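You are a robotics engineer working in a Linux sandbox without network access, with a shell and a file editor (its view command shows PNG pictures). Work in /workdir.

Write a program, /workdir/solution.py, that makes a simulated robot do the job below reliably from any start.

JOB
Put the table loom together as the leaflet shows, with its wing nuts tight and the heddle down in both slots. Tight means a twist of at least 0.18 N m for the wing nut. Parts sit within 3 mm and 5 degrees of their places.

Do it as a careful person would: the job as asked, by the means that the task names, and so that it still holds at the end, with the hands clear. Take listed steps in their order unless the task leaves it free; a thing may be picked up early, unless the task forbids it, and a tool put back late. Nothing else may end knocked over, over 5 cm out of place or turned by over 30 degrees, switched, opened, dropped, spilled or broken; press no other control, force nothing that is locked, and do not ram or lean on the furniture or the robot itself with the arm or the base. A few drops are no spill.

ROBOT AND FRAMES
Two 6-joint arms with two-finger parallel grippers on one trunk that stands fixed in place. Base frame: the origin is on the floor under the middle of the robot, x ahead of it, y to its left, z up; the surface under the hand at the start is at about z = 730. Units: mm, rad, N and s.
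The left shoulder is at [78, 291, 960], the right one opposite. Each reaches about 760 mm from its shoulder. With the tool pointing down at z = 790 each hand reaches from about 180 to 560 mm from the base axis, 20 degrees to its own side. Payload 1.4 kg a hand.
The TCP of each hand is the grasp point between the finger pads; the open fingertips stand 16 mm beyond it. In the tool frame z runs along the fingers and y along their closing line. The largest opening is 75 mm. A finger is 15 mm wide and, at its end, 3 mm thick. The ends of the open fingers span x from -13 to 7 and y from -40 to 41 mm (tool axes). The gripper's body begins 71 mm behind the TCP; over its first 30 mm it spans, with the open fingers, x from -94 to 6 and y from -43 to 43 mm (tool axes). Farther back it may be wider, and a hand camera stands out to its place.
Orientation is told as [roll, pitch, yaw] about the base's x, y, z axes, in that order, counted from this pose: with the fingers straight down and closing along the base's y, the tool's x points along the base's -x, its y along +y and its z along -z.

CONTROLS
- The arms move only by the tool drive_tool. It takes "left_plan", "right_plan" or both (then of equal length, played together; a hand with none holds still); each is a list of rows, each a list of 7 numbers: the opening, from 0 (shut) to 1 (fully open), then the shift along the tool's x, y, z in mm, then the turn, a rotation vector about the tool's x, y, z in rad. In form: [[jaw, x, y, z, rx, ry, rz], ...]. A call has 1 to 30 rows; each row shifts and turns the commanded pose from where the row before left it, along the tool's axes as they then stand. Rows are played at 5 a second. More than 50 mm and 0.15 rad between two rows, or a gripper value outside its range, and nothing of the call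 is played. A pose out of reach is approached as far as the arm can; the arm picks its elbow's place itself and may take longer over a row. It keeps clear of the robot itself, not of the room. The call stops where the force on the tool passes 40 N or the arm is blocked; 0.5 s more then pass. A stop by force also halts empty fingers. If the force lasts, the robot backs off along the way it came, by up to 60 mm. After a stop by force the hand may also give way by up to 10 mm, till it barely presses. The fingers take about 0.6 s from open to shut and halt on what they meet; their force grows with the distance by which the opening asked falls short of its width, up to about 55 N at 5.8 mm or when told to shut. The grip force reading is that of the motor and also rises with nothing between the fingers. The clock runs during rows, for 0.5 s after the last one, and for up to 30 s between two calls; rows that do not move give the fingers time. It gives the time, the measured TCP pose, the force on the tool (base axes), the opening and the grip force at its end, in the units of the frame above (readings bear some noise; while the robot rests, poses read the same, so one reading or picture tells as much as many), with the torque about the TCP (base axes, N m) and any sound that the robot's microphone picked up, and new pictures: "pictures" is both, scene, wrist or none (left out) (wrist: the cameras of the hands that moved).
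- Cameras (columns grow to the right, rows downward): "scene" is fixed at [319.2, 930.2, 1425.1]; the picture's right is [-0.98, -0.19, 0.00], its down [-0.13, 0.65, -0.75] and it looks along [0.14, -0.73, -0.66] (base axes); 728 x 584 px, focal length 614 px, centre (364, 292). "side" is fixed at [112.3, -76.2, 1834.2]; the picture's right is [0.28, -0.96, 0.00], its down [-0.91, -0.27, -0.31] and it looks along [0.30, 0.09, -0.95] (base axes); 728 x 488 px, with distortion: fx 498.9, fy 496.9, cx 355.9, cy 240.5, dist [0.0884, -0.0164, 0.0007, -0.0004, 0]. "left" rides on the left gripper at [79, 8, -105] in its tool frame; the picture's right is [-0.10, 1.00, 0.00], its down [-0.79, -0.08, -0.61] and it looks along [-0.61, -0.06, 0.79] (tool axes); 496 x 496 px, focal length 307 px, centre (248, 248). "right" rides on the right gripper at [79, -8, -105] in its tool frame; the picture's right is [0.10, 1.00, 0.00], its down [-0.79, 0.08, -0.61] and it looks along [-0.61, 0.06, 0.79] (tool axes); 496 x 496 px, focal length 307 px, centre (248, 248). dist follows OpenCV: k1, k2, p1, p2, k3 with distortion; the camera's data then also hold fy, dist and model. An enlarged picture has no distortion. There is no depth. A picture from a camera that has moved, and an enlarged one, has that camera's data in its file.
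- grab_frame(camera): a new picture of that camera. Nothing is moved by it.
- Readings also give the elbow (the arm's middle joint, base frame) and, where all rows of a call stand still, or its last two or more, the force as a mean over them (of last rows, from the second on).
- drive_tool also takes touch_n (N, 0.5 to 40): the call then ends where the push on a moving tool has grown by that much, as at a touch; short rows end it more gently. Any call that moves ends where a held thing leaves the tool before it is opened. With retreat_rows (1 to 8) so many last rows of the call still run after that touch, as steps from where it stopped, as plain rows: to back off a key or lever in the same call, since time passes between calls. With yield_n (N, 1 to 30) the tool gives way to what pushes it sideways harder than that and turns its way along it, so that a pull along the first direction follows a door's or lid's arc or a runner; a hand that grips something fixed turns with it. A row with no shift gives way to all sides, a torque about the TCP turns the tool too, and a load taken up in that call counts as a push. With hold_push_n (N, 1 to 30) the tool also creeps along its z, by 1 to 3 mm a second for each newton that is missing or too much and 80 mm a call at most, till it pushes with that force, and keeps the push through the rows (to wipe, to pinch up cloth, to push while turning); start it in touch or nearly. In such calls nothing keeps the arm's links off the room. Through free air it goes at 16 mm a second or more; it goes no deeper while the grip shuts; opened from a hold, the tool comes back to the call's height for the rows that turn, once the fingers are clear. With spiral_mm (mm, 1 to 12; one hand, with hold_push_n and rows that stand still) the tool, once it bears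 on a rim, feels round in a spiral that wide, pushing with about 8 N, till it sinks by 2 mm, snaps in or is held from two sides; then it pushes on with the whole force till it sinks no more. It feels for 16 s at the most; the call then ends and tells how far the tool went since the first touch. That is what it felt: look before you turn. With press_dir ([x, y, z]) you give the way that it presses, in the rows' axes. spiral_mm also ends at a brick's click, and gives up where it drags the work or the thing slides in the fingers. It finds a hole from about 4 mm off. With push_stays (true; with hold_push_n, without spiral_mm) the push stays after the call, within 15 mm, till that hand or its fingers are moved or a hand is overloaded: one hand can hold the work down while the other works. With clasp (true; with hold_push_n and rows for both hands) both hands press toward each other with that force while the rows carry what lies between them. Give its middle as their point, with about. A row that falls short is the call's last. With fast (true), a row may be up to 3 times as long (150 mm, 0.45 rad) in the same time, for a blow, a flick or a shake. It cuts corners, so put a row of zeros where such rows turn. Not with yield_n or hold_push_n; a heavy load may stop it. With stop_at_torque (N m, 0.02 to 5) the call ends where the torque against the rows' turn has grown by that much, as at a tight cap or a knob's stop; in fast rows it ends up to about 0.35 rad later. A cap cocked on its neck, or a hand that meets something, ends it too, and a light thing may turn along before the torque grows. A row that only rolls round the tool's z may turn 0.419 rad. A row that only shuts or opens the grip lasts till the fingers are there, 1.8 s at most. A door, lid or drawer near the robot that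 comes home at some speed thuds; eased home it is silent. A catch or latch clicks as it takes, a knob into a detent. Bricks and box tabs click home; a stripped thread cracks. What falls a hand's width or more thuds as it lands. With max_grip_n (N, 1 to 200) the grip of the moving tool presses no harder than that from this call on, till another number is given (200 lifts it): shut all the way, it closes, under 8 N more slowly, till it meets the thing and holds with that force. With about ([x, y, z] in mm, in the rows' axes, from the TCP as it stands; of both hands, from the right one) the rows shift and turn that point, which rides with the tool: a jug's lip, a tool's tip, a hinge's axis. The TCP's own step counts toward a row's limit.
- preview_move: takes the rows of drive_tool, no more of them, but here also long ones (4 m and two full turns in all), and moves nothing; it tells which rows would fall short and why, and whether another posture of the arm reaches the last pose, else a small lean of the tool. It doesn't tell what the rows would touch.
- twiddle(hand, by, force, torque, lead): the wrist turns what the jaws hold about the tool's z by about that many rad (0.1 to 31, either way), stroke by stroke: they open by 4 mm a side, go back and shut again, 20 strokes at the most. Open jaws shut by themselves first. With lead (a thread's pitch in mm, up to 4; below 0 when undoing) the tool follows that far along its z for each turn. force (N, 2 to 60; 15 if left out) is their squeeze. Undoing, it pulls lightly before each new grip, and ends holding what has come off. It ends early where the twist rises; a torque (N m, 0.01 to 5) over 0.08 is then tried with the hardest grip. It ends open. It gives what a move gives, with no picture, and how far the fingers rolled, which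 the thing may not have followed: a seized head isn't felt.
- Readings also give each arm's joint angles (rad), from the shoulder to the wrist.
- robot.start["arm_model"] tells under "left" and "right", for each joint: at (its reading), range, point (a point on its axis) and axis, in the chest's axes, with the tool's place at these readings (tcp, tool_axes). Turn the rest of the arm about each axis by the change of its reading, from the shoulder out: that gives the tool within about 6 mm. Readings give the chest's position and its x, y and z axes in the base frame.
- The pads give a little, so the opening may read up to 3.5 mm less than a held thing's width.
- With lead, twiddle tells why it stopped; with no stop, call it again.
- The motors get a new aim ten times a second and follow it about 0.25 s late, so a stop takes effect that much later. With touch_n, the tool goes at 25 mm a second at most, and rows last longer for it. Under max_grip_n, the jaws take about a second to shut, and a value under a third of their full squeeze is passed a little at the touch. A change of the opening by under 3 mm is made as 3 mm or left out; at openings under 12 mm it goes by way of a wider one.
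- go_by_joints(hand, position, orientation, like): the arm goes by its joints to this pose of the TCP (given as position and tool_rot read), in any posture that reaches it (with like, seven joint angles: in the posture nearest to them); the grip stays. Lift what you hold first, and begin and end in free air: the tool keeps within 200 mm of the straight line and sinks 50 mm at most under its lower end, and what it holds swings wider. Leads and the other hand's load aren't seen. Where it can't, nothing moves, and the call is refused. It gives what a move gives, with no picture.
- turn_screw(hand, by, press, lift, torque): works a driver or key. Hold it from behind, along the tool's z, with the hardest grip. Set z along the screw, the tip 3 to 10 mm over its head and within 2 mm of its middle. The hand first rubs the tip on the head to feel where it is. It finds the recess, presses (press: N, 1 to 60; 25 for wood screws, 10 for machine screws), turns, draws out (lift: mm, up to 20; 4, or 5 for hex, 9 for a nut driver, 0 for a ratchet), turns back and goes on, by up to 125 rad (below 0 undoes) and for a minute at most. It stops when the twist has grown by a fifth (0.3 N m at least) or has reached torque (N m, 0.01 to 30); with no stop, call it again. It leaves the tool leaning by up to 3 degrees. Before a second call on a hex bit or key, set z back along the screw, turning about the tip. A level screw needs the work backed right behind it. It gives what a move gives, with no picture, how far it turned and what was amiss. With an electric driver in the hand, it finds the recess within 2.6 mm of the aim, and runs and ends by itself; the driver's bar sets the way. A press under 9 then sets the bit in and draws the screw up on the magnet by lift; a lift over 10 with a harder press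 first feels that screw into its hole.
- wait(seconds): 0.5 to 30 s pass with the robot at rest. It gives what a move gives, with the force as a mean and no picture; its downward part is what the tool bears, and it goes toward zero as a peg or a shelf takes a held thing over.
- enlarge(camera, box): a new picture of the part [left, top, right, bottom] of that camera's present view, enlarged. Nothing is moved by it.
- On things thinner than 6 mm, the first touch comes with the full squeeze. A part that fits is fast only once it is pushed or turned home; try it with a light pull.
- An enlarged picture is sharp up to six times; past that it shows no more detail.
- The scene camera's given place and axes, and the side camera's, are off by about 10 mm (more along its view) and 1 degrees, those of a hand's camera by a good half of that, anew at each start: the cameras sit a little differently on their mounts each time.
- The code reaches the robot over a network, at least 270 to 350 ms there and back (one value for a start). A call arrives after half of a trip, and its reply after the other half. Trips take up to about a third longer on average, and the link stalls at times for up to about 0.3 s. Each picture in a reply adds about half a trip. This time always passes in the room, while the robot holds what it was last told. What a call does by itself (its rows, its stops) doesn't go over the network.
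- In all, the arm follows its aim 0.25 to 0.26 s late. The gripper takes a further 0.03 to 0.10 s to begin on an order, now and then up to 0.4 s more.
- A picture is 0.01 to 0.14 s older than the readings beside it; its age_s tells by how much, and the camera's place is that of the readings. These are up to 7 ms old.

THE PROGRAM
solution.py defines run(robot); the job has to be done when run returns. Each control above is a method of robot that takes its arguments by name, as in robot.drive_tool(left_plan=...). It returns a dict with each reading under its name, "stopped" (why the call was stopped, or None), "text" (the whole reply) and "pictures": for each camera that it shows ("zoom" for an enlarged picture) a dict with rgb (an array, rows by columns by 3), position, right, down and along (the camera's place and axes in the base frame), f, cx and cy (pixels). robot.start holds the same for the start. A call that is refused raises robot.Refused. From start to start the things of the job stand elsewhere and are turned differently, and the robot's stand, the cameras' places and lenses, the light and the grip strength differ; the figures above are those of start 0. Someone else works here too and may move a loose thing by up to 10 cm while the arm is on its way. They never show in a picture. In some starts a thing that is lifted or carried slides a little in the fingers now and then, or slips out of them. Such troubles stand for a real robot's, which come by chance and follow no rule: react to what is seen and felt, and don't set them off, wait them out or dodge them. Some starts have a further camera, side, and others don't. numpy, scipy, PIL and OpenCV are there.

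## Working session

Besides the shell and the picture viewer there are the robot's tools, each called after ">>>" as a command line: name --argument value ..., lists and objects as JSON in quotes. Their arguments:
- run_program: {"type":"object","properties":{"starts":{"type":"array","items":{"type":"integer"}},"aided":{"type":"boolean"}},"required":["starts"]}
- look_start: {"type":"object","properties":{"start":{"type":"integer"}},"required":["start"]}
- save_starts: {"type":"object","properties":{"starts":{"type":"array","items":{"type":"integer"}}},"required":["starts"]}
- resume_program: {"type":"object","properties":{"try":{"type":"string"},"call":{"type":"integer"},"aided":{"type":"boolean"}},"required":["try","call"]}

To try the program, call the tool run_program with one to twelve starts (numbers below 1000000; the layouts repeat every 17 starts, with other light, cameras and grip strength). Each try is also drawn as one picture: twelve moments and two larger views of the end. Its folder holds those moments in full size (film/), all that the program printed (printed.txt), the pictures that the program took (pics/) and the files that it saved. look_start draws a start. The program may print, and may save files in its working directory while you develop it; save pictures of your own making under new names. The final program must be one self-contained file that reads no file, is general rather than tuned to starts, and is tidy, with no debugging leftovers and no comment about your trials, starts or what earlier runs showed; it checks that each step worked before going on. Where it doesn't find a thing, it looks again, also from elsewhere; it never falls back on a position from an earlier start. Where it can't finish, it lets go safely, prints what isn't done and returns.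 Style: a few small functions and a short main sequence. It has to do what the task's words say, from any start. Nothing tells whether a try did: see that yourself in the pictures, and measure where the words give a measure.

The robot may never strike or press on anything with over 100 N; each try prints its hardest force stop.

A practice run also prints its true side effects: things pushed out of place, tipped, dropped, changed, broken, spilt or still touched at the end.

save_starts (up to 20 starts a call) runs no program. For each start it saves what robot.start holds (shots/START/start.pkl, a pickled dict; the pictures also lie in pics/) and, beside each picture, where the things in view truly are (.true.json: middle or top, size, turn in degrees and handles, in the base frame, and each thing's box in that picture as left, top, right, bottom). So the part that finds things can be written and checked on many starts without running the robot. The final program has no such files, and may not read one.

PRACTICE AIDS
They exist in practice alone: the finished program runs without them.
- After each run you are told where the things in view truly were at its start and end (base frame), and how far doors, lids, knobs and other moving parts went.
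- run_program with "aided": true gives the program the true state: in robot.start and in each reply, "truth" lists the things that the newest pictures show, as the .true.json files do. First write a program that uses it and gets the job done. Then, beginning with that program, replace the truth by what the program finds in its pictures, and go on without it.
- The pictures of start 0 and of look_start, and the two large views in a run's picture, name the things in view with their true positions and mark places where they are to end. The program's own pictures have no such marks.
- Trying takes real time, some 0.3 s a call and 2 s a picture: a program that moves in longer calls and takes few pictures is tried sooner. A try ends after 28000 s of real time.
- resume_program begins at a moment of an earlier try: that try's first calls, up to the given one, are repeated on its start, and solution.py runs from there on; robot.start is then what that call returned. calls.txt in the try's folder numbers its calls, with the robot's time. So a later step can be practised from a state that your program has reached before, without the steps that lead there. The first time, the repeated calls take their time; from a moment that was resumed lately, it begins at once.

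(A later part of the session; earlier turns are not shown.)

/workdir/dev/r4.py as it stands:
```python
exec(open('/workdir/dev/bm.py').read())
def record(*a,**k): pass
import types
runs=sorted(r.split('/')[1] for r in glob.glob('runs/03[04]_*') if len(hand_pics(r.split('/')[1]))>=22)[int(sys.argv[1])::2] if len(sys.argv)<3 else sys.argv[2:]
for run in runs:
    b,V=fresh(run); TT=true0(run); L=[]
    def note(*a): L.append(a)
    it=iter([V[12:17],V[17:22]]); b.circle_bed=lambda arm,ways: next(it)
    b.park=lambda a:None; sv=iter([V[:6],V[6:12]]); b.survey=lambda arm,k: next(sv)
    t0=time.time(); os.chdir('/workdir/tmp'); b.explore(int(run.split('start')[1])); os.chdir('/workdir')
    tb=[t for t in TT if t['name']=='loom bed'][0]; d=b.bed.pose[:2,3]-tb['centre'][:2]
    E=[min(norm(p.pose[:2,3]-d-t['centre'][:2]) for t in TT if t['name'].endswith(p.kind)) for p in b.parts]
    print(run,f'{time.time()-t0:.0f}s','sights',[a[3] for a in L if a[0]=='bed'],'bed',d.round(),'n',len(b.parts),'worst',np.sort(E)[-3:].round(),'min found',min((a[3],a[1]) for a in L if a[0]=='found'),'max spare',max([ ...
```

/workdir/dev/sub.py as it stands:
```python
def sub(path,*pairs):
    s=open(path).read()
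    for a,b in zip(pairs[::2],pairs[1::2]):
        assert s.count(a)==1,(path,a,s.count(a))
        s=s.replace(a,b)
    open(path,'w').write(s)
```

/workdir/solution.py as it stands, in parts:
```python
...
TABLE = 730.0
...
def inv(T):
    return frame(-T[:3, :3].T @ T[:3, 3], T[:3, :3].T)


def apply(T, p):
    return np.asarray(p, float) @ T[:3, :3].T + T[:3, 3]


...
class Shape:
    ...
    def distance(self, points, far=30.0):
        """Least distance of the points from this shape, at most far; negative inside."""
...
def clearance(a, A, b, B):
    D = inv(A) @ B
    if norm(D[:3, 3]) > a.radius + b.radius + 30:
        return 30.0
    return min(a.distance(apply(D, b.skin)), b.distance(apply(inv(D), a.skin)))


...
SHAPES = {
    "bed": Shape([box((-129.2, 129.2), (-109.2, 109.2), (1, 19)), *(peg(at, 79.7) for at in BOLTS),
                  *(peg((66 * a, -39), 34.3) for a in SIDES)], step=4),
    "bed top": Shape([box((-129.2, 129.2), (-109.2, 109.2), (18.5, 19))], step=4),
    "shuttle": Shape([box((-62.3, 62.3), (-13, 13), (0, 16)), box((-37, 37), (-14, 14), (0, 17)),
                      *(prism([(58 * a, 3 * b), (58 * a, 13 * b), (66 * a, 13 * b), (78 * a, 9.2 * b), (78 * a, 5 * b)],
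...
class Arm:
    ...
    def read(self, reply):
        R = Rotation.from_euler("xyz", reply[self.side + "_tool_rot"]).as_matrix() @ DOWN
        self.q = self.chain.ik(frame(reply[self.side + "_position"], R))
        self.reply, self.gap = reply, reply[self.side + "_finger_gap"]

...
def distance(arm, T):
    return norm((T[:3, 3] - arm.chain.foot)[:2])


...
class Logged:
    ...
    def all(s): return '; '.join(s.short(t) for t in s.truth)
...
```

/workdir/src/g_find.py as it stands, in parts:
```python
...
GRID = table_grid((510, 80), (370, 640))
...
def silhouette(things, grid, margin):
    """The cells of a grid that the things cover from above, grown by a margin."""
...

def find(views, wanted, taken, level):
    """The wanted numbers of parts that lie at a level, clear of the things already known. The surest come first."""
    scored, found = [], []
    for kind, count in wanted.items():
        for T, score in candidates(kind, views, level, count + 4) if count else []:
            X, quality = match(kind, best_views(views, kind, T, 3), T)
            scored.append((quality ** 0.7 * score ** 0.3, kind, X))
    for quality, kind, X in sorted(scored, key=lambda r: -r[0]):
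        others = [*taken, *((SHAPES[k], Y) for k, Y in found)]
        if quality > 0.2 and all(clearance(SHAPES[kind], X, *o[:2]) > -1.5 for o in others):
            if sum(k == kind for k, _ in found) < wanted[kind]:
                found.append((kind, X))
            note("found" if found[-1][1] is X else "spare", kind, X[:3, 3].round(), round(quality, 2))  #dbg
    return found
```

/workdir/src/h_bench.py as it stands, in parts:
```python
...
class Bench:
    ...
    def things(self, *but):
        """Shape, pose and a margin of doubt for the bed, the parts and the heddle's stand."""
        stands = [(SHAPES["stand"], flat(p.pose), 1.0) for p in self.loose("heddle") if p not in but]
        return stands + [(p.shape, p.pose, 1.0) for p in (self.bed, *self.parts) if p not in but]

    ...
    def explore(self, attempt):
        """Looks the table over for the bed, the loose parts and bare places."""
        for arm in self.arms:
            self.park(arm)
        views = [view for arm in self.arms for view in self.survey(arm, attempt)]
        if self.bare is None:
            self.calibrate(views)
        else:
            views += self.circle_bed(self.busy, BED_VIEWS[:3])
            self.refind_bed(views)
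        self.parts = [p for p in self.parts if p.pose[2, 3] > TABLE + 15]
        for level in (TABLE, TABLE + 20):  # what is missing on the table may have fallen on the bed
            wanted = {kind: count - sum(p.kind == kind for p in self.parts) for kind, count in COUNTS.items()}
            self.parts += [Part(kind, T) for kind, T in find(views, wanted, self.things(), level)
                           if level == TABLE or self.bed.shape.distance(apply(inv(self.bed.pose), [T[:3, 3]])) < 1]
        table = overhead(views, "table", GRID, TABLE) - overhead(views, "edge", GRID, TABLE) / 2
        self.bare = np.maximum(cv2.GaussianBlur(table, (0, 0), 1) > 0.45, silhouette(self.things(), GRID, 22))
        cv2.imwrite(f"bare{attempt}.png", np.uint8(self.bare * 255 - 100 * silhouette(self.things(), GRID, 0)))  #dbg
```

View /workdir/tmp/b.png

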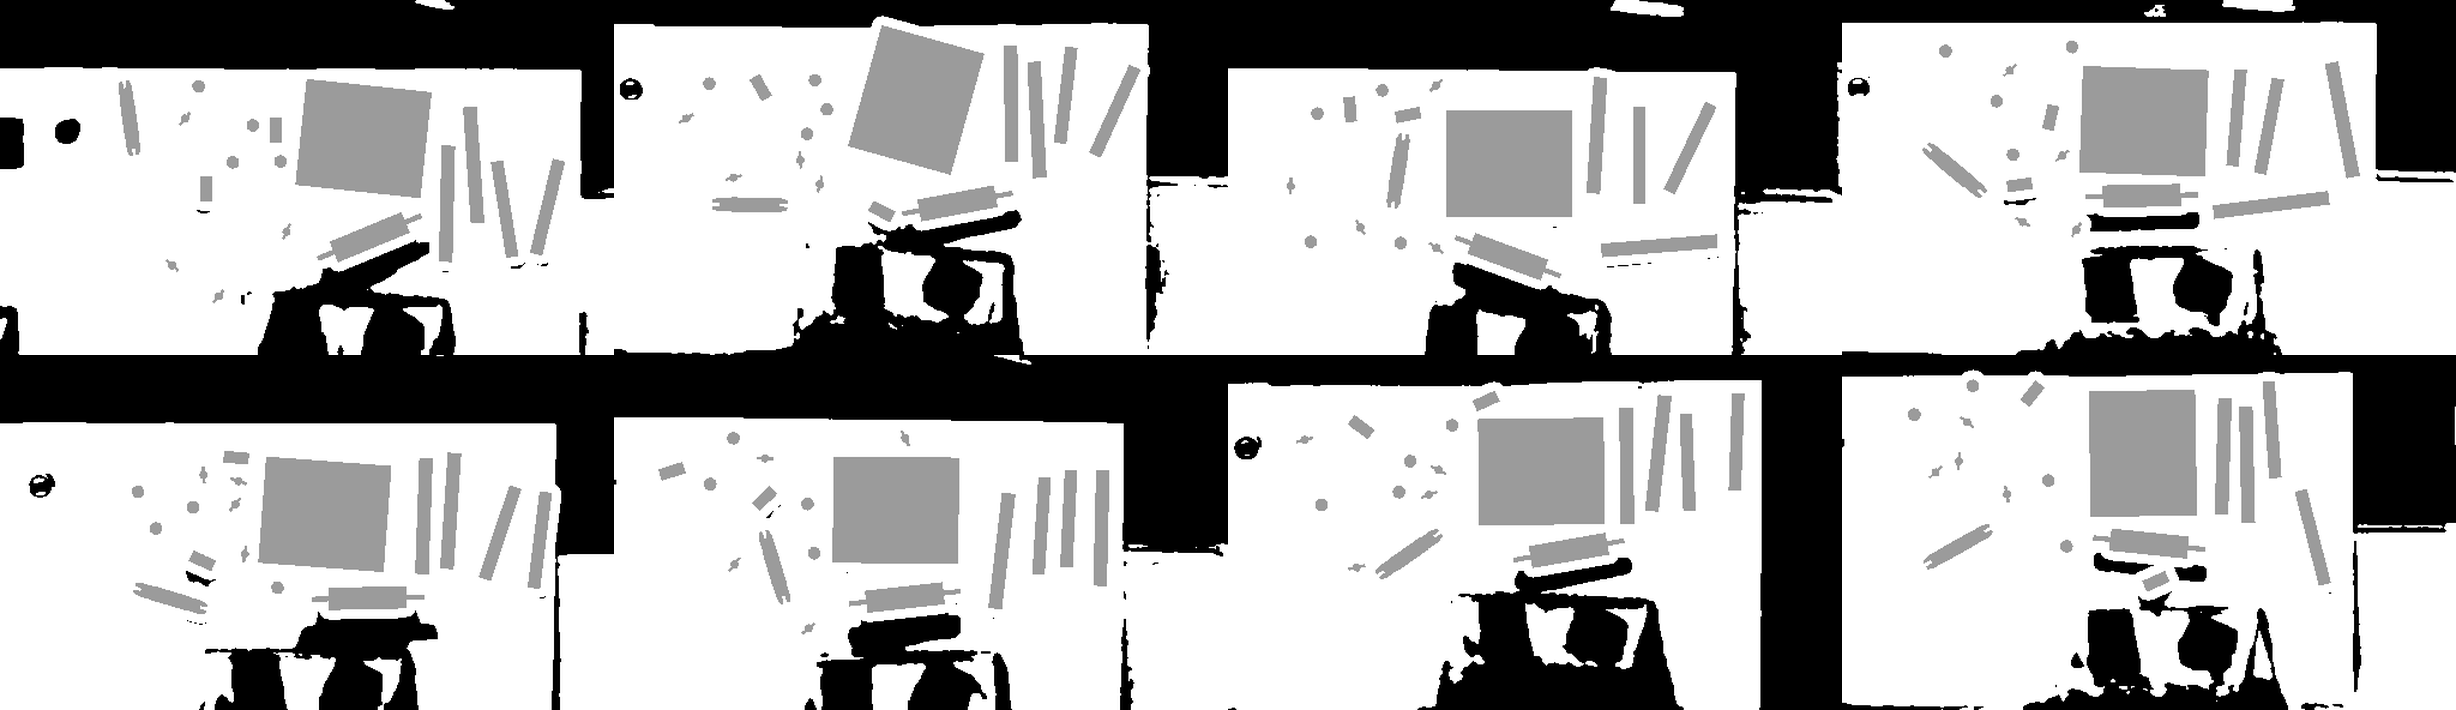

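```bash
cd /workdir; python - <<'E'
exec(open('dev/sub.py').read())
sub('src/g_find.py','''def find(views, wanted, taken, level):
    """The wanted numbers of parts that lie at a level, clear of the things already known. The surest come first."""''',
'''def find(views, wanted, free, level):
    """The wanted numbers of parts that lie at a level, on free cells of the grid. The surest come first."""''',
'''        others = [*taken, *((SHAPES[k], Y) for k, Y in found)]
        if quality > 0.2 and all(clearance(SHAPES[kind], X, *o[:2]) > -1.5 for o in others):
            if sum(k == kind for k, _ in found) < wanted[kind]:
                found.append((kind, X))
''','''        cells = silhouette([(SHAPES[kind], X)], GRID, 0)
        if quality > 0.2 and (cells * free).sum() > 0.75 * cells.sum():
            if sum(k == kind for k, _ in found) < wanted[kind]:
                found.append((kind, X))
                free = free * (1 - cells)
''')
sub('src/h_bench.py','''        for level in (TABLE, TABLE + 20):  # what is missing on the table may have fallen on the bed
''','''        bed, free = silhouette([(self.bed.shape, self.bed.pose)], GRID, 0), 1 - silhouette(self.things(self.bed), GRID, 0)
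        for level, area in (TABLE, 1 - bed), (TABLE + 20, bed):  # what is missing on the table may have fallen on the bed
''','''find(views, wanted, self.things(), level)
                           if level == TABLE or self.bed.shape.distance(apply(inv(self.bed.pose), [T[:3, 3]])) < 1]''','''find(views, wanted, free * area, level)]''')
E
export OMP_NUM_THREADS=1; (python dev/r4.py 0 034_start3 034_start8 030_start0 > tmp/o1 & python dev/r4.py 1 030_start6 034_start11 034_start4 > tmp/o2; wait) 2>&1 | tail; cat tmp/o1 tmp/o2 | sed 's/np.float..//g'; ./build.sh dev/save.py; python -m pyflakes solution.py 2>/dev/null | head; grep -n "carried\[" solution.py
```

```text
034_start3 21s sights [18, 21, 21] bed [6. 2.] n 16 worst [ 4.  4. 83.] min found ((0.3), 'block') max spare ((0.23), 'heddle') []
034_start8 23s sights [18, 20, 20] bed [-9.  0.] n 16 worst [  5.   6. 216.] min found ((0.4), 'nut') max spare None []
030_start0 23s sights [16, 18, 18] bed [1. 3.] n 16 worst [  4.   6. 120.] min found ((0.27), 'nut') max spare ((0.29), 'heddle') []
030_start6 22s sights [18, 22, 22] bed [ 4. -3.] n 16 worst [  3.   4. 170.] min found ((0.32), 'nut') max spare ((0.31), 'heddle') []
034_start11 23s sights [17, 21, 21] bed [ 4. -4.] n 16 worst [  4.   5. 174.] min found ((0.35), 'rail') max spare ((0.32), 'rail') []
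034_start4 24s sights [18, 20, 19] bed [ 5. -3.] n 16 worst [  7.   8. 110.] min found ((0.27), 'nut') max spare ((0.27), 'heddle') []
901:        load = [apply(self.carried[1], self.carried[0].part.shape.skin)] if self.carried else []
```

```bash
cd /workdir; ls; wc -l src/*; grep -n "carried" src/*.py
```

```text
build.sh
dev
mont.py
pics
runs
shots
solution.py
src
start0
tmp
   87 src/a_base.py
   13 src/a_debug.py
  100 src/b_shape.py
   50 src/b_tparts.py
  183 src/c_vision.py
   63 src/d_chain.py
  111 src/e_arm.py
   63 src/f_calib.py
  110 src/g_find.py
  228 src/h_bench.py
  141 src/i_plan.py
  250 src/j_work.py
  107 src/k_nuts.py
  103 src/l_far.py
   76 src/m_main.py
 1685 total
src/h_bench.py:76:        self.busy, self.carried = None, None  # the arm over the table; the plan for what it holds
src/h_bench.py:121:        load = [apply(self.carried[1], self.carried[0].part.shape.skin)] if self.carried else []
src/j_work.py:69:    bench.carried = plan
src/j_work.py:77:    """Tells by the finger gap whether the carried part is still there, and whether it has turned flat against the pads."""
src/j_work.py:86:    """Measures the carried part in the hand, where it may have slid. Gives the views."""
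src/j_work.py:105:    """Measures the carried part in the hand and the bed. Gives the bed's pose as the camera sees it now."""
src/j_work.py:137:    """Lowers the carried part in strokes until its holes take the bolts or pins, and slides it home.
src/j_work.py:173:    bench.carried = None
src/j_work.py:226:    """Sets the carried part on the table."""
src/j_work.py:227:    plan = bench.carried
src/m_main.py:40:    arm, plan = bench.busy, bench.carried
src/m_main.py:49:        if bench.carried:
```

```bash
cd /workdir; cat src/a_base.py src/a_debug.py src/b_shape.py src/b_tparts.py
```

```text
"""Puts the table loom together.

Both hand cameras find the parts by colour and measure them by fitting their outlines.
Views of the bed calibrate the arms. Each part is then picked, lined up by sight, put
in its place and checked. Units: mm, rad, N. A pose is a 4 x 4 matrix in the base frame.
"""
from contextlib import suppress
from functools import cache
from itertools import islice, product

import cv2
import numpy as np
from scipy.optimize import least_squares, linear_sum_assignment
from scipy.spatial import ConvexHull
from scipy.spatial.transform import Rotation

TABLE = 730.0
PI = np.pi
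DOWN = np.diag([-1.0, 1.0, -1.0])


class Trouble(Exception):
    """A step did not work out."""


# ---------------------------------------------------------------- poses

def rot(v):
    return cv2.Rodrigues(np.asarray(v, float))[0]


def rotvec(T):
    return Rotation.from_matrix(T[:3, :3]).as_rotvec()


def frame(p=(0, 0, 0), R=np.eye(3)):
    T = np.eye(4)
    T[:3, :3], T[:3, 3] = R, p
    return T


def shift(x=0.0, y=0.0, z=0.0, yaw=0.0):
    return frame((x, y, z), rot((0, 0, yaw)))


def inv(T):
    return frame(-T[:3, :3].T @ T[:3, 3], T[:3, :3].T)


def apply(T, p):
    return np.asarray(p, float) @ T[:3, :3].T + T[:3, 3]


def twist(d):
    return frame(d[:3], rot(d[3:]))


def untwist(T):
    return np.r_[T[:3, 3], rotvec(T)]


def wrap(angle, period=2 * PI):
    return (angle + period / 2) % period - period / 2


def yaw_of(T):
    return np.arctan2(T[1, 0], T[0, 0])


def norm(v):
    return np.linalg.norm(v, axis=-1)


def tool_pose(p, yaw, tilt=0.0):
    """Fingers down, the camera looking toward yaw; tilt swings the fingers that way too."""
    return frame(p, rot((0, 0, yaw)) @ rot((0, -tilt, 0)) @ DOWN)


def camera_pose(picture):
    axes = np.array([picture["right"], picture["down"], picture["along"]]).T
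    return frame(picture["position"], Rotation.from_matrix(axes).as_matrix())


def between(A, B, t):
    return frame(A[:3, 3] + t * (B[:3, 3] - A[:3, 3]), A[:3, :3] @ rot(t * rotvec(inv(A) @ B)))


import pickle, time  #dbg
np.set_printoptions(precision=2, suppress=True, linewidth=200)  #dbg
NOTES = []; QS = []  #dbg
def note(*a):  #dbg
    NOTES.append(' '.join(str(np.round(x, 2)) if isinstance(x, (float, np.floating)) else str(x) for x in a))  #dbg
    open('notes.txt', 'a').write(NOTES[-1] + '\n')  #dbg
DEG = np.array([1, 1, 1, 57.3, 57.3, 57.3]); SHOWN = [0]; SNAPS = [0]; GRASP = [np.eye(4)]  #dbg
def show(view, items, others=(), scale=1):  #dbg
    img = view.rgb.copy()  #dbg
    for k, (shape, T) in enumerate(items):  #dbg
        i, w = outline(view, shape, T, [*(o for o in others if o[0] is not shape), *hand_of(view, shape)])  #dbg
        for u in view.project(apply(T, shape.points[i])): cv2.circle(img, tuple(np.rint(u * 8).astype(int)), 4, [(0, 255, 0), (255, 0, 255), (0, 255, 255)][k % 3], -1, cv2.LINE_AA, 3)  #dbg
    SHOWN[0] += 1; cv2.imwrite(f'show_{SHOWN[0]:03d}.jpg', img[..., ::-1], [1, 93]); note('  show', SHOWN[0])  #dbg
# ---------------------------------------------------------------- shapes

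def box(x, y, z):
    return np.array(list(product(x, y, z)), float)


def prism(outline, axis, span):
    return np.array([np.insert(np.array(p, float), axis, s) for p in outline for s in span])


def lathe(profile, at=(0, 0), sides=16):
    angles = np.arange(sides) * 2 * PI / sides
    return np.array([(at[0] + r * np.cos(a), at[1] + r * np.sin(a), z) for r, z in profile for a in angles])


def slab(x, y, z, radius):
    """A box about the z axis whose upper and lower edges are rounded."""
    insets = radius * (1 - np.cos(np.arange(4) * PI / 6))
    return np.vstack([box((a - x, x - a), (a - y, y - a), (z[0] + b, z[1] - b)) for a, b in zip(insets, insets[::-1])])


def peg(at, top, radius=2.95):
    return lathe([(radius, 2), (radius, top - 2.5), (0.65 * radius, top)], at, 12)


def solid_edges(corners, step):
    """Face planes of a convex solid and points on its edges: place, direction, two normals, weight."""
    hull, rows = ConvexHull(corners), []
    normals = hull.equations[:, :3]
    for i, (triangle, neighbours) in enumerate(zip(hull.simplices, hull.neighbors)):
        for k, j in enumerate(neighbours):
            if j > i and normals[i] @ normals[j] < 0.9999:
                a, b = corners[np.delete(triangle, k)]
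                length = norm(b - a)
                count = max(1, round(length / step))
                rows += [np.r_[a + (b - a) * (t + 0.5) / count, (b - a) / length, normals[i], normals[j],
                               min(1, length / step)] for t in range(count)]
    return np.unique(hull.equations.round(4), axis=0), np.array(rows)


class Shape:
    """A union of convex solids. Holes add a rim to look for; plain solids only hide and collide."""

    def __init__(self, solids, holes=(), plain=(), step=3.0):
        self.solids, self.makeup = [*solids, *plain], (solids, holes, plain)
        self.planes, edges = zip(*(solid_edges(s, step) for s in self.solids))
        self.skin = np.vstack([e[:, :3] for e in edges])
        self.radius = norm(self.skin).max()
        rows = [self.uncovered(e, k) for k, e in enumerate(edges[:len(solids)])]
        angles = np.arange(16) * PI / 8
        c, s, o = np.cos(angles), np.sin(angles), np.zeros(16)
        rows += [np.c_[x + r * c, y + r * s, z + o, -s, c, o, o, o, o + 1, o, o, o - 1, o + 1] for x, y, z, r in holes]
        self.points, self.along, self.left, self.right, weight = np.split(np.vstack(rows), [3, 6, 9, 12], axis=1)
        self.weight, self.sharp = weight[:, 0], (self.left * self.right).sum(1) < 0.8

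    def uncovered(self, e, own):
        for P in self.planes[:own] + self.planes[own + 1:]:
            depth = e[:, :3] @ P[:, :3].T + P[:, 3]
            parallel = np.maximum(e[:, 6:9] @ P[:, :3].T, e[:, 9:12] @ P[:, :3].T) > 0.9
            flush = ((np.abs(depth) < 0.02) & parallel).any(1)
            e = e[depth.max(1) > np.where(flush, 0.02, -0.02)]
        return e

    def hides(self, eye, points, margin=0.0):
        ray = points - eye
        hit, end = np.zeros(len(points), bool), 1 - 1 / norm(ray)
        for P in self.planes:
            rate = ray @ P[:, :3].T
            t = (margin - P[:, :3] @ eye - P[:, 3]) / np.where(np.abs(rate) < 1e-9, 1e-9, rate)
            enter, leave = np.where(rate < 0, t, 0).max(1), np.where(rate >= 0, t, np.inf).min(1)
            hit |= enter < np.minimum(leave - 1e-3, end)
        return hit

    def distance(self, points, far=30.0):
        """Least distance of the points from this shape, at most far; negative inside."""
        best = far
        for corners, P in zip(self.solids, self.planes):
            near = points[((points > corners.min(0) - best) & (points < corners.max(0) + best)).all(1)]
            if len(near):
                best = min(best, (near @ P[:, :3].T + P[:, 3]).max(1).min())
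        return best


def joined(items):
    """One shape made of several, each at its pose."""
    solids, holes, plain = [], [], []
    for shape, T in items:
        solids += [apply(T, s) for s in shape.makeup[0]]
        holes += [(*apply(T, h[:3]), h[3]) for h in shape.makeup[1]]
        plain += [apply(T, s) for s in shape.makeup[2]]
    return Shape(solids, holes, plain, step=4)


def clearance(a, A, b, B):
    D = inv(A) @ B
    if norm(D[:3, 3]) > a.radius + b.radius + 30:
        return 30.0
    return min(a.distance(apply(D, b.skin)), b.distance(apply(inv(D), a.skin)))


SIDES = (-1, 1)
STAND = 8.0
BOLTS = [(105 * a, 85 * b) for a in SIDES for b in SIDES]
SHAPES = {
    "bed": Shape([slab(129.85, 109.75, (1.3, 20), 2.7), *(peg(at, 79.5) for at in BOLTS),
                  *(peg((66 * a, -39), 33.5, 2.2) for a in SIDES), prism([(0, -109), (8, -97), (-8, -97)], 2, (19, 20.1))],
                 [(*at, z, 3) for at in BOLTS for z in (20.2, 65.75)], step=4),
    "bed top": Shape([box((-129.2, 129.2), (-109.2, 109.2), (18.5, 19))], step=4),
    "shuttle": Shape([box((-62.3, 62.3), (-13, 13), (0, 16)), box((-37, 37), (-14, 14), (0, 17)),
                      *(prism([(58 * a, 3.6 * b), (58 * a, 13 * b), (66 * a, 13 * b), (77.5 * a, 9.2 * b), (77.5 * a, 5 * b)],
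                              2, (0, 16)) for a in SIDES for b in SIDES)], step=2.5),
    "riser": Shape([lathe([(11.5, 0), (12, 0.5), (12, 13.5), (11.5, 14)], sides=32)], [(0, 0, 13.8, 3.7)], step=2),
    "rail": Shape([box((-99.8, 99.8), (-11.9, 11.9), (0, 17.8)), *(peg((16 * a, 0), 32) for a in SIDES)],
                  [(85 * a, 0, 17.8, 3.55) for a in SIDES]),
    "beam": Shape([box((-120, 120), (-13, 13), (0, 16))], [(105 * a, 0, 16, 3.55) for a in SIDES],
                  [box((-66, 66), (-2.8, 2.8), (15, 22.5))]),
    "nut": Shape([lathe([(7.5, 0), (6.6, 9.8)], sides=24),
                  *(prism([(5 * a, 0.9), (11.9 * a, 3.2), (16.5 * a, 11.1), (15.4 * a, 18), (10.6 * a, 18),
                           (5.5 * a, 9.5)], 1, (-1.66, 1.66)) for a in SIDES)], [(0, 0, 9.8, 3.3)], step=1.2),
    "block": Shape([box((-25, 25), (-11, 11), (0, 28)),
                    *(prism([(4.6 * a, 27), (25 * a, 27), (25 * a, 28), (20 * a, 42), (7 * a, 42), (4.6 * a, 39)],
                            1, (-11, 11)) for a in SIDES)], step=2),
    "heddle": Shape([box((-116, 116), (-4, 4), (55, 68)), box((-81, 81), (-3, 3), (0, 9.5)),
                     *(box((80.5 * a, 88.7 * a), (-3, 3), (0, 56)) for a in SIDES)],
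                    plain=[box((-81, 81), (-1, 1), (1, 56))]),
    "stand": Shape([box((-80, 80), (-22, 22), (0, 8))], plain=[box((-70, 70), (-17, 17), (7, 26))]),
}
SHAPES["loom"] = SHAPES["bed top"]


@cache
def hand_shape(gap, with_camera=False):
    """The gripper in its tool frame: two fingers, their racks and the body."""
    tip = [(5.8, 0, 14.7), (5.5, 2.9, 14.7), (-4.9, 0, 14.7), (-4.9, 2.9, 14.7), (-17.3, 0, 0.9)]
    waist = [(6.9, 0.4, -12.9), (6.4, 7.4, -12.9), (-27.8, 0.4, -12.9), (-23.8, 5.9, -12.9)]
    root = [(9.2, 1.5, -46.1), (7.3, 20.4, -46.1), (-53.8, 1.5, -46.1), (-45.8, 16.3, -46.1)]
    heel = [(10, 1.5, -58), (8, 23, -58), (-60, 1.5, -58), (-60, 23, -58)]
    parts = [[np.array([(x, s * (gap / 2 + y), z) for x, y, z in part]) for s in SIDES]
             for part in (tip + waist, waist + root, root + heel)]
    wide = max(45, gap / 2 + 30)
    body = [box((-94, 8), (-wide, wide), (-101, -57)), box((-80, -8), (-36, 36), (-200, -100))]
    camera = [prism([(91, -101), (72, -116), (105, -119), (86, -134)], 1, (-22, 22)), box((-9, 85), (-14, 14), (-134, -118))]
    return Shape(parts[0] + parts[1], plain=parts[2] + body + camera * with_camera, step=2.5)


def hand_of(view, shape):
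    hand = hand_shape(round(view.gap))
    return [] if shape is hand else [(hand, view.tool, 1.0)]
```

```bash
cd /workdir; cat src/c_vision.py src/d_chain.py src/e_arm.py
```

```text
# ---------------------------------------------------------------- fitting outlines

COLOURS = {  # mean and spread of redness, yellowness and brightness
    "table": ((0, 0, -0.2), (0.02, 0.025, 0.25)),
    "black": ((-0.01, -0.025, -1.3), (0.025, 0.03, 0.27)),
    "floor": ((0.02, 0.18, -0.7), (0.025, 0.06, 0.3)),
    "pale": ((0.12, 0.23, -0.1), (0.03, 0.05, 0.28)),
    "wood": ((0.23, 0.36, -0.35), (0.035, 0.05, 0.28)),
    "red": ((0.44, 0.3, -0.55), (0.055, 0.07, 0.3)),
    "brown": ((0.23, 0.15, -1.05), (0.055, 0.055, 0.27)),
    "brass": ((0.21, 0.67, -0.5), (0.05, 0.16, 0.3)),
    "teal": ((-0.45, -0.06, -0.65), (0.11, 0.04, 0.3)),
}


class View:
    """A picture from a hand camera, with the joint angles and finger gap it was taken at."""

    def __init__(self, arm, picture):
        self.arm, self.q, self.gap = arm, arm.q, arm.gap
        self.rgb, self.f = picture["rgb"], picture["f"]
        self.centre = np.array([picture["cx"], picture["cy"]]) - 0.5
        self.size = np.array(self.rgb.shape[1::-1])
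        image = np.log(cv2.GaussianBlur(self.rgb.astype(np.float32), (0, 0), 0.9) + 150)
        image += 2 * (image - image.mean(2, keepdims=True))  # colour counts for more than shade
        gx, gy = (cv2.Sobel(image, cv2.CV_32F, dx, 1 - dx, scale=0.125) for dx in (1, 0))
        self.tensor = np.dstack([(gx * gx).mean(2), (gy * gy).mean(2), (gx * gy).mean(2)])
        self.shares = None
        SNAPS[0] += 1; self.n = SNAPS[0]  #dbg
        self.update()

    def update(self):
        self.tool = self.arm.pose(self.q)
        self.pose = self.tool @ self.arm.mount()

    def project(self, points):
        c = apply(inv(self.pose), points)
        return c[..., :2] / np.maximum(c[..., 2:], 1e-3) * self.f + self.centre

    def ridges(self, blur):
        """The picture's edges as blurred lines: per pixel, cosine and sine of twice their normal's angle."""
        xx, yy, xy = cv2.split(self.tensor)
        power, angle = cv2.cartToPolar(xx - yy, 2 * xy)
        step = np.dstack([np.cos(angle / 2), np.sin(angle / 2)])
        pixels = np.indices(power.shape, np.float32)[::-1].transpose(1, 2, 0)
        crest = power >= np.maximum(*(cv2.remap(power, pixels + s * step, None, cv2.INTER_LINEAR) for s in SIDES))
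        lines = np.dstack([xx - yy, 2 * xy]) * (crest / (power + 0.013 ** 2))[..., None]
        return cv2.GaussianBlur(lines.astype(np.float32), (0, 0), blur) * blur * 2.5

    def tint(self):
        """Per pixel: redness, yellowness and brightness, as logarithms and against the table's white."""
        image = np.log(cv2.GaussianBlur(self.rgb.astype(np.float32), (0, 0), 0.8) + 10) - self.arm.white
        red, yellow, bright = image[..., 0] - image[..., 1], image[..., 1] - image[..., 2], image.max(2)
        red = np.where(self.rgb[..., 0] > 245, np.maximum(red, np.minimum(0.55 * yellow, 0.15)), red)  # overexposed
        return np.dstack([red, yellow, bright - np.percentile(bright, 90)]).astype(np.float32)

    def share(self, colours):
        """Per pixel: the chance that it has one of these colours."""
        if self.shares is None:
            tint = self.tint()
            odds = {name: (1 + (((tint - np.float32(mean)) / np.float32(sd)) ** 2).sum(2) / 8) ** -6 / np.prod(sd)
                    for name, (mean, sd) in COLOURS.items()}
            total = sum(odds.values())
            self.shares = {name: np.uint8(255 * o / total) for name, o in odds.items()}
            self.shares["edge"] = cv2.dilate(np.uint8(255 * (self.tensor[..., :2].sum(2) > 0.02 ** 2)), np.ones((5, 5)))
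        return sum(self.shares[name] for name in colours.split()) / np.float32(255)

    def clear(self):
        """A coarse mask of the pixels that the gripper does not hide."""
        u = (np.stack(np.meshgrid(*[np.arange(64)] * 2), 2).reshape(-1, 2) + 0.5) * self.size / 64
        mount = self.arm.mount()
        far = apply(mount, np.c_[(u - self.centre) / self.f, np.ones(len(u))] * 300)
        hidden = hand_shape(round(self.gap)).hides(mount[:3, 3], far, 2.0)
        return cv2.resize(np.float32(~hidden).reshape(64, 64), self.size)


def outline(view, shape, T, others, rim_only=False):
    """Indices and weights of a shape's edge points that the view shows."""
    eye = apply(inv(T), view.pose[:3, 3])
    a, b = (((eye - shape.points) * n).sum(1) > 0 for n in (shape.left, shape.right))
    u = view.project(apply(T, shape.points))
    shown = (a != b) | (a & shape.sharp & (not rim_only))
    i = np.flatnonzero(shown & (u > 3).all(1) & (u < view.size - 4).all(1))
    i = i[~shape.hides(eye, shape.points[i])]
    for other, X, margin in others:
        i = i[~other.hides(apply(inv(X), view.pose[:3, 3]), apply(inv(X) @ T, shape.points[i]), margin)]
    return i, (shape.weight * np.where(a != b, 1.0, 0.5))[i]


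def linearise(view, shape, T, i, pivot):
    """Pixels and outward normals of edge points, and how they move with a twist about the pivot."""
    p = apply(T, shape.points[i])
    u = view.project(p)
    along = view.project(p + 0.1 * shape.along[i] @ T[:3, :3].T) - u
    out = view.project(p + 0.1 * (shape.left + shape.right)[i] @ T[:3, :3].T) - u
    n = along[:, ::-1] * (-1, 1) / (norm(along)[:, None] + 1e-12)
    n[(n * out).sum(1) < 0] *= -1
    local, steps = apply(inv(pivot), p), np.diag([1e-2] * 3 + [1e-4] * 3)
    return u, n, np.array([(view.project(apply(pivot @ twist(e), local)) - u) / e.sum() for e in steps])


def scan(image, u, n, s):
    return cv2.remap(image, (u[:, None] + s[:, None] * n[:, None]).astype(np.float32), None,
                     cv2.INTER_CUBIC, borderMode=cv2.BORDER_REPLICATE)


def find_edges(view, u, n, reach):
    """Offset and strength of the best edge across each point."""
    s = np.arange(-int(2.5 * reach) - 2, int(2.5 * reach) + 3)
    xx, yy, xy = scan(view.tensor, u, n, s).transpose(2, 0, 1)
    power = xx * n[:, :1] ** 2 + yy * n[:, 1:] ** 2 + 2 * xy * n[:, :1] * n[:, 1:]
    g, across = np.sqrt(np.maximum([power, xx + yy - power], 0))
    a, b, c = g[:, :-2], g[:, 1:-1], g[:, 2:]
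    offset = s[1:-1] + 0.5 * (a - c) / np.minimum(a - 2 * b + c, -1e-6)
    strength = np.maximum(b - across[:, 1:-1], 0) * ((b >= a) & (b > c))
    w = strength ** 2 / (strength ** 2 + 0.011 ** 2)
    best = np.arange(len(u)), (w * np.sqrt(strength) / (1 + (offset / reach) ** 2)).argmax(1)
    return np.where(w[best] > 0, offset[best], 0), w[best]


def find_border(share, u, n, reach):
    """Offset and strength of the place where a colour ends, going outward across each point."""
    width = max(2, int(reach / 3))
    s = np.arange(-int(2 * reach) - width, int(2 * reach) + width + 1)
    total = scan(share, u, n, s).cumsum(1)
    fall = (2 * total[:, width:-width] - total[:, :-2 * width] - total[:, 2 * width:]) / width
    offset = s[width:-width] + 0.5
    best = (fall / (1 + (offset / (2 * reach)) ** 2)).argmax(1)
    return offset[best], np.clip(fall[np.arange(len(u)), best], 0, 1)


def fit(views, shape, start, spread, pivot=None, others=(), reaches=(4, 3, 2, 1.5, 1.2, 1), colour=None, guess=None):
    """Moves a shape onto its edges, or onto the border of its colour, in the views.

    spread says how far it may shift and turn about the pivot. Gives the pose, the share of
    the outline that was found, and the information matrix.
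    """
    pivot, T = start if pivot is None else pivot, start if guess is None else guess
    for step, reach in enumerate(reaches):
        if step % 3 == 0:
            shown = [outline(v, shape, T, [*others, *hand_of(v, shape)], colour is not None) for v in views]
        H = np.diag(np.asarray(spread, float) ** -2)
        pull, found, total = -H @ untwist(inv(pivot) @ T @ inv(start) @ pivot), 0, 10
        for view, (i, weight) in zip(views, shown):
            if len(i):
                u, n, J = linearise(view, shape, T, i, pivot)
                J = (J * n).sum(2).T
                offset, w = find_border(view.share(colour), u, n, reach) if colour else find_edges(view, u, n, reach)
                w = w * weight / (1 + (offset / reach) ** 2) ** 2
                H, pull = H + (J.T * w) @ J / reach ** 2, pull + (J.T * w) @ offset / reach ** 2
                found, total = found + w.sum(), total + weight.sum()
        T = pivot @ twist(np.linalg.solve(H, pull)) @ inv(pivot) @ T
    return T, found / total, H


def agreement(views, shape, T, moves, pivot, others, blur):
    """How much of a shape's outline lies on edges after each of these small twists about the pivot."""
    total = np.zeros(len(moves))
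    for view in views:
        i, weight = outline(view, shape, T, [*others, *hand_of(view, shape)])
        if len(i):
            u, n, J = linearise(view, shape, T, i, pivot)
            lines = cv2.remap(view.ridges(blur), np.float32(u + np.tensordot(moves, J, 1)), None, cv2.INTER_LINEAR)
            total += np.maximum(lines[..., 0] * (n[:, 0] ** 2 - n[:, 1] ** 2) + lines[..., 1] * 2 * n[:, 0] * n[:, 1], 0) @ weight
    return total


def search(views, shape, start, spread, span, pivot=None, others=()):
    """Like fit, but first tries a grid of moves within the span. Gives the pose, its quality and a score."""
    pivot, steps = start if pivot is None else pivot, np.repeat((1, 1.3 / shape.radius), 3)
    moves = np.array(list(product(*(np.arange(-n, n + 1) for n in np.rint(span / steps))))) * steps
    scores = agreement(views, shape, start, moves, pivot, others, 2.0) - norm(moves / spread) ** 2 / 2
    fits = []
    for _ in range(5):
        best = moves[scores.argmax()]
        scores[norm((moves - best)[:, :3]) < 2.9] = -np.inf
        T, quality, _ = fit(views, shape, start, spread, pivot, others, (3, 2.5, 2, 2, 1.5, 1.5),
                            guess=pivot @ twist(best) @ inv(pivot) @ start)
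        odds = norm(untwist(inv(pivot) @ T @ inv(start) @ pivot) / spread) ** 2 / 2
        fits.append((T, quality, agreement(views, shape, T, np.zeros((1, 6)), pivot, others, 1.0)[0] - odds))
    return max(fits, key=lambda r: r[2])


# ---------------------------------------------------------------- arms

class Chain:
    """An arm's kinematics: base yaw, three pitch joints, wrist yaw and roll."""
    JOINTS = [0, 1, 3, 4, 5, 6]
    AXES = np.eye(3)[[2, 1, 1, 1, 0, 2]]
    ZERO = np.array([0, 0, 0, 0, PI / 2, 0])

    def __init__(self, start, side):
        model = start["arm_model"][side]
        chest = frame(start["chest position"], np.array(start["chest axes"]).T)
        self.low, self.high = np.array(model["range"])[self.JOINTS].T
        self.links, T = [], np.eye(4)
        sense = model["axis"][0][2]
        angles = (np.array(model["at"])[self.JOINTS] - self.ZERO) * (sense, 1, 1, 1, sense, sense)
        used = [(1, 1, 1), (1, 0, 1), (0, 0, 1), (1, 0, 1), (0, 0, 1), (0, 0, 0)]
        for point, axis, angle, mask in zip(np.array(model["point"])[self.JOINTS], self.AXES, angles, used):
            self.links.append(apply(inv(T), point) * mask)
            T = T @ frame(self.links[-1], rot(axis * angle))
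        self.tool = frame(apply(inv(T), model["tcp"]))
        self.chest, self.foot = chest, apply(chest, self.links[0])
        self.low[2] = self.straight()

    def frames(self, q):
        out = [self.chest]
        for link, axis, angle in zip(self.links, self.AXES, q - self.ZERO):
            out.append(out[-1] @ frame(link, rot(axis * angle)))
        return out[1:]

    def fk(self, q):
        return self.frames(q)[-1] @ self.tool

    def ik(self, X):
        """Joint angles for a pose; beyond the reach the elbow comes out straight."""
        W = inv(self.chest) @ X @ inv(self.tool)
        x, y, z = W[:3, 3] - self.links[0]
        base = np.arctan2(y, x)
        R = rot((0, 0, -base)) @ W[:3, :3]
        pitch = np.arctan2(R[0, 2], R[2, 2]) % (2 * PI)
        r = np.hypot(x, y) - self.links[1][0] - self.links[4][2] * np.sin(pitch)
        z -= self.links[1][2] + self.links[4][2] * np.cos(pitch)
        upper, fore = norm(self.links[2]), norm(self.links[3])
        bend = np.arccos(np.clip((r * r + z * z - upper ** 2 - fore ** 2) / (2 * upper * fore), -1, 1))
        shoulder = np.arctan2(r, z) - np.arctan2(fore * np.sin(bend), upper + fore * np.cos(bend))
        elbow = bend + self.straight()
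        return np.array([base, shoulder, elbow, pitch - shoulder - elbow,
                         PI / 2 - np.arcsin(R[1, 2]), np.arctan2(R[1, 0], R[1, 1])])

    def straight(self):
        return np.arctan2(-self.links[3][0], self.links[3][2])

    def slack(self, q):
        """How far the joints are from their limits and the elbow from straight."""
        return min((q - self.low).min(), (self.high - q).min(), (q[2] - self.straight() - 0.2) / 2)

    def levers(self, q):
        """The lever of the hand's weight about each joint, in units of 100 mm."""
        frames = self.frames(q)
        centre = apply(frames[-1], self.tool[:3, 3] * (0, 0, 0.4))
        arms = [(F[:3, :3] @ axis, centre - F[:3, 3]) for F, axis in zip(frames, self.AXES)]
        return np.array([a[1] * d[0] - a[0] * d[1] for a, d in arms]) / 100


class Arm:
    """An arm with its camera. Poses are true ones: the calibrated errors are allowed for."""
    FRICTION = np.array([3.5, 11, 8, 6, 3, 6]) * 1e-3
    SPREAD = np.r_[[0.015] * 3, [0.05] * 3, [0.003] * 3, 13, 4, 4, 3, 3, 6, [0.007] * 3]
    GUARD = np.array([(x, y * s, z, r) for s in SIDES for x, y, z, r in  # balls that the robot keeps off itself
                      [(-6, 42, -7, 17), (-5, 46, -53, 25), (-83, 51, -56, 21), (-2, 46, -76, 25),
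                       (110, 12, -118, 0), (-42, 0, -137, 47), (-33, 0, -192, 39)]])

    def __init__(self, robot, side):
        self.robot, self.side, self.chain = robot, side, Chain(robot.start, side)
        self.errors = np.zeros(18)  # joint offsets, flex of the pitch joints, foot, camera mount
        self.jaw = self.jaw_sent = 1.0
        self.lead, self.white = np.zeros(6), np.zeros(3)
        self.read(robot.start)
        self.optics = robot.start["pictures"][side]
        self.lens = inv(self.chain.fk(self.q)) @ camera_pose(self.optics)
        self.anchor()

    def read(self, reply):
        R = Rotation.from_euler("xyz", reply[self.side + "_tool_rot"]).as_matrix() @ DOWN
        self.q = self.chain.ik(frame(reply[self.side + "_position"], R))
        self.reply, self.gap = reply, reply[self.side + "_finger_gap"]

    def anchor(self):
        """Takes the present reading as the goal."""
        self.goal, self.command = self.q, self.chain.fk(self.q)

    def trim(self):
        """After a move through free air: takes up most of the lasting error between command and reading."""
        self.command = between(self.command, self.chain.fk(self.q + self.lead), 0.6)

    def slip(self, q):
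        return self.errors[:6] + np.r_[0, self.errors[6:9], 0, 0] * self.chain.levers(q)

    def pose(self, q=None):
        q = self.q if q is None else q
        return frame(self.errors[9:12]) @ self.chain.fk(q + self.slip(q))

    def mount(self):
        return self.lens @ twist(self.errors[12:])

    def joints(self, X):
        q = self.chain.ik(frame(-self.errors[9:12]) @ X)
        return q - self.slip(q)

    def slack(self, X):
        """How far a pose is from the limits of the joints and of the reach."""
        q = self.chain.ik(frame(-self.errors[9:12]) @ X)
        return min(self.chain.slack(q - self.errors[:6]), q[2] - self.chain.straight() - 0.1)

    def leeway(self, X):
        """How far the robot reckons the hand to be from its shelf and from this arm's foot."""
        if X[0, 3] > 400:
            return 100.0
        c = apply(self.chain.fk(self.joints(X)), self.GUARD[:, :3])
        gaps = np.array([(c[:, 0] - 156, c[:, 2] - 863), (norm(c[:, :2] - self.chain.foot[:2]) - 60, c[:, 2] - 1025)])
        return (np.hypot(*np.maximum(gaps, 0).swapaxes(0, 1)) + np.minimum(gaps.max(1), 0) - self.GUARD[:, 3]).min()

    def row(self, q):
        moving = np.abs(q - self.goal) > 4e-4
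        self.lead = np.where(moving, np.sign(q - self.goal) * self.FRICTION, self.lead)
        last, self.command, self.goal = self.command, self.chain.fk(q + self.lead), q
        return [float(v) for v in (self.jaw, *untwist(inv(last) @ self.command))]

    def follow(self, path, rest=1, swing=0.105, **options):
        """Sets the fingers, then drives through joint goals, leading each joint by its friction. True if not stopped."""
        rows, self.jaw_sent = [[self.jaw] + [0.0] * 6] * (self.jaw != self.jaw_sent), self.jaw
        for q in np.clip([*path, *[path[-1]] * rest], self.chain.low + 0.03, self.chain.high - 0.03):
            start, step = self.goal, inv(self.chain.fk(self.goal)) @ self.chain.fk(q)
            way = 300 * abs(q[0] - start[0]) + norm(step[:3, 3])
            count = int(max(way / 320, np.abs(q - start).max(), norm(rotvec(step))) / swing) + 1
            rows += [self.row(start + (q - start) * (i + 1) / count) for i in range(count)]
        return all(self.drive(rows[i:i + 30], **options) for i in range(0, len(rows), 30))

    def drive(self, rows, **options):
        try:
            self.read(self.robot.drive_tool(**{self.side + "_plan": rows}, **options))
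        except self.robot.Refused as refusal:
            self.anchor()
            raise Trouble(f"a move was refused ({refusal})") from refusal
        if self.reply["stopped"] or "out of reach" in self.reply["text"]:
            note("HALT", self.reply["stopped"], [l for l in self.reply["text"].split("\n") if "reach" in l])  #dbg
            self.anchor()
            return False
        return True

    def straight(self, start, end, step=10.0):
        count = int(max(norm(end[:3, 3] - start[:3, 3]) / step, norm(rotvec(inv(start) @ end)) / 0.1)) + 1
        return [self.joints(between(start, end, (i + 1) / count)) for i in range(count)]

    def move(self, X, step=10.0, **options):
        """Goes to a pose along a straight line, step mm in a row."""
        return self.follow(self.straight(self.pose(self.goal), X, step), **options)

    def miss(self):
        """The way from where the tool is to its goal."""
        return (self.pose(self.goal) - self.pose())[:3, 3]

    def grip(self, width, force=200):
        self.jaw = float(np.clip(width / 75, 0, 1))
        self.follow([self.goal], rest=2, max_grip_n=force)

    def snap(self, box=None):
        if box is None:
            picture = self.robot.grab_frame(camera=self.side)["pictures"][self.side]
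        else:
            picture = self.robot.enlarge(camera=self.side, box=[int(v) for v in box])["pictures"]["zoom"]
        self.q = self.chain.ik(camera_pose(picture) @ inv(self.lens))
        return picture
```

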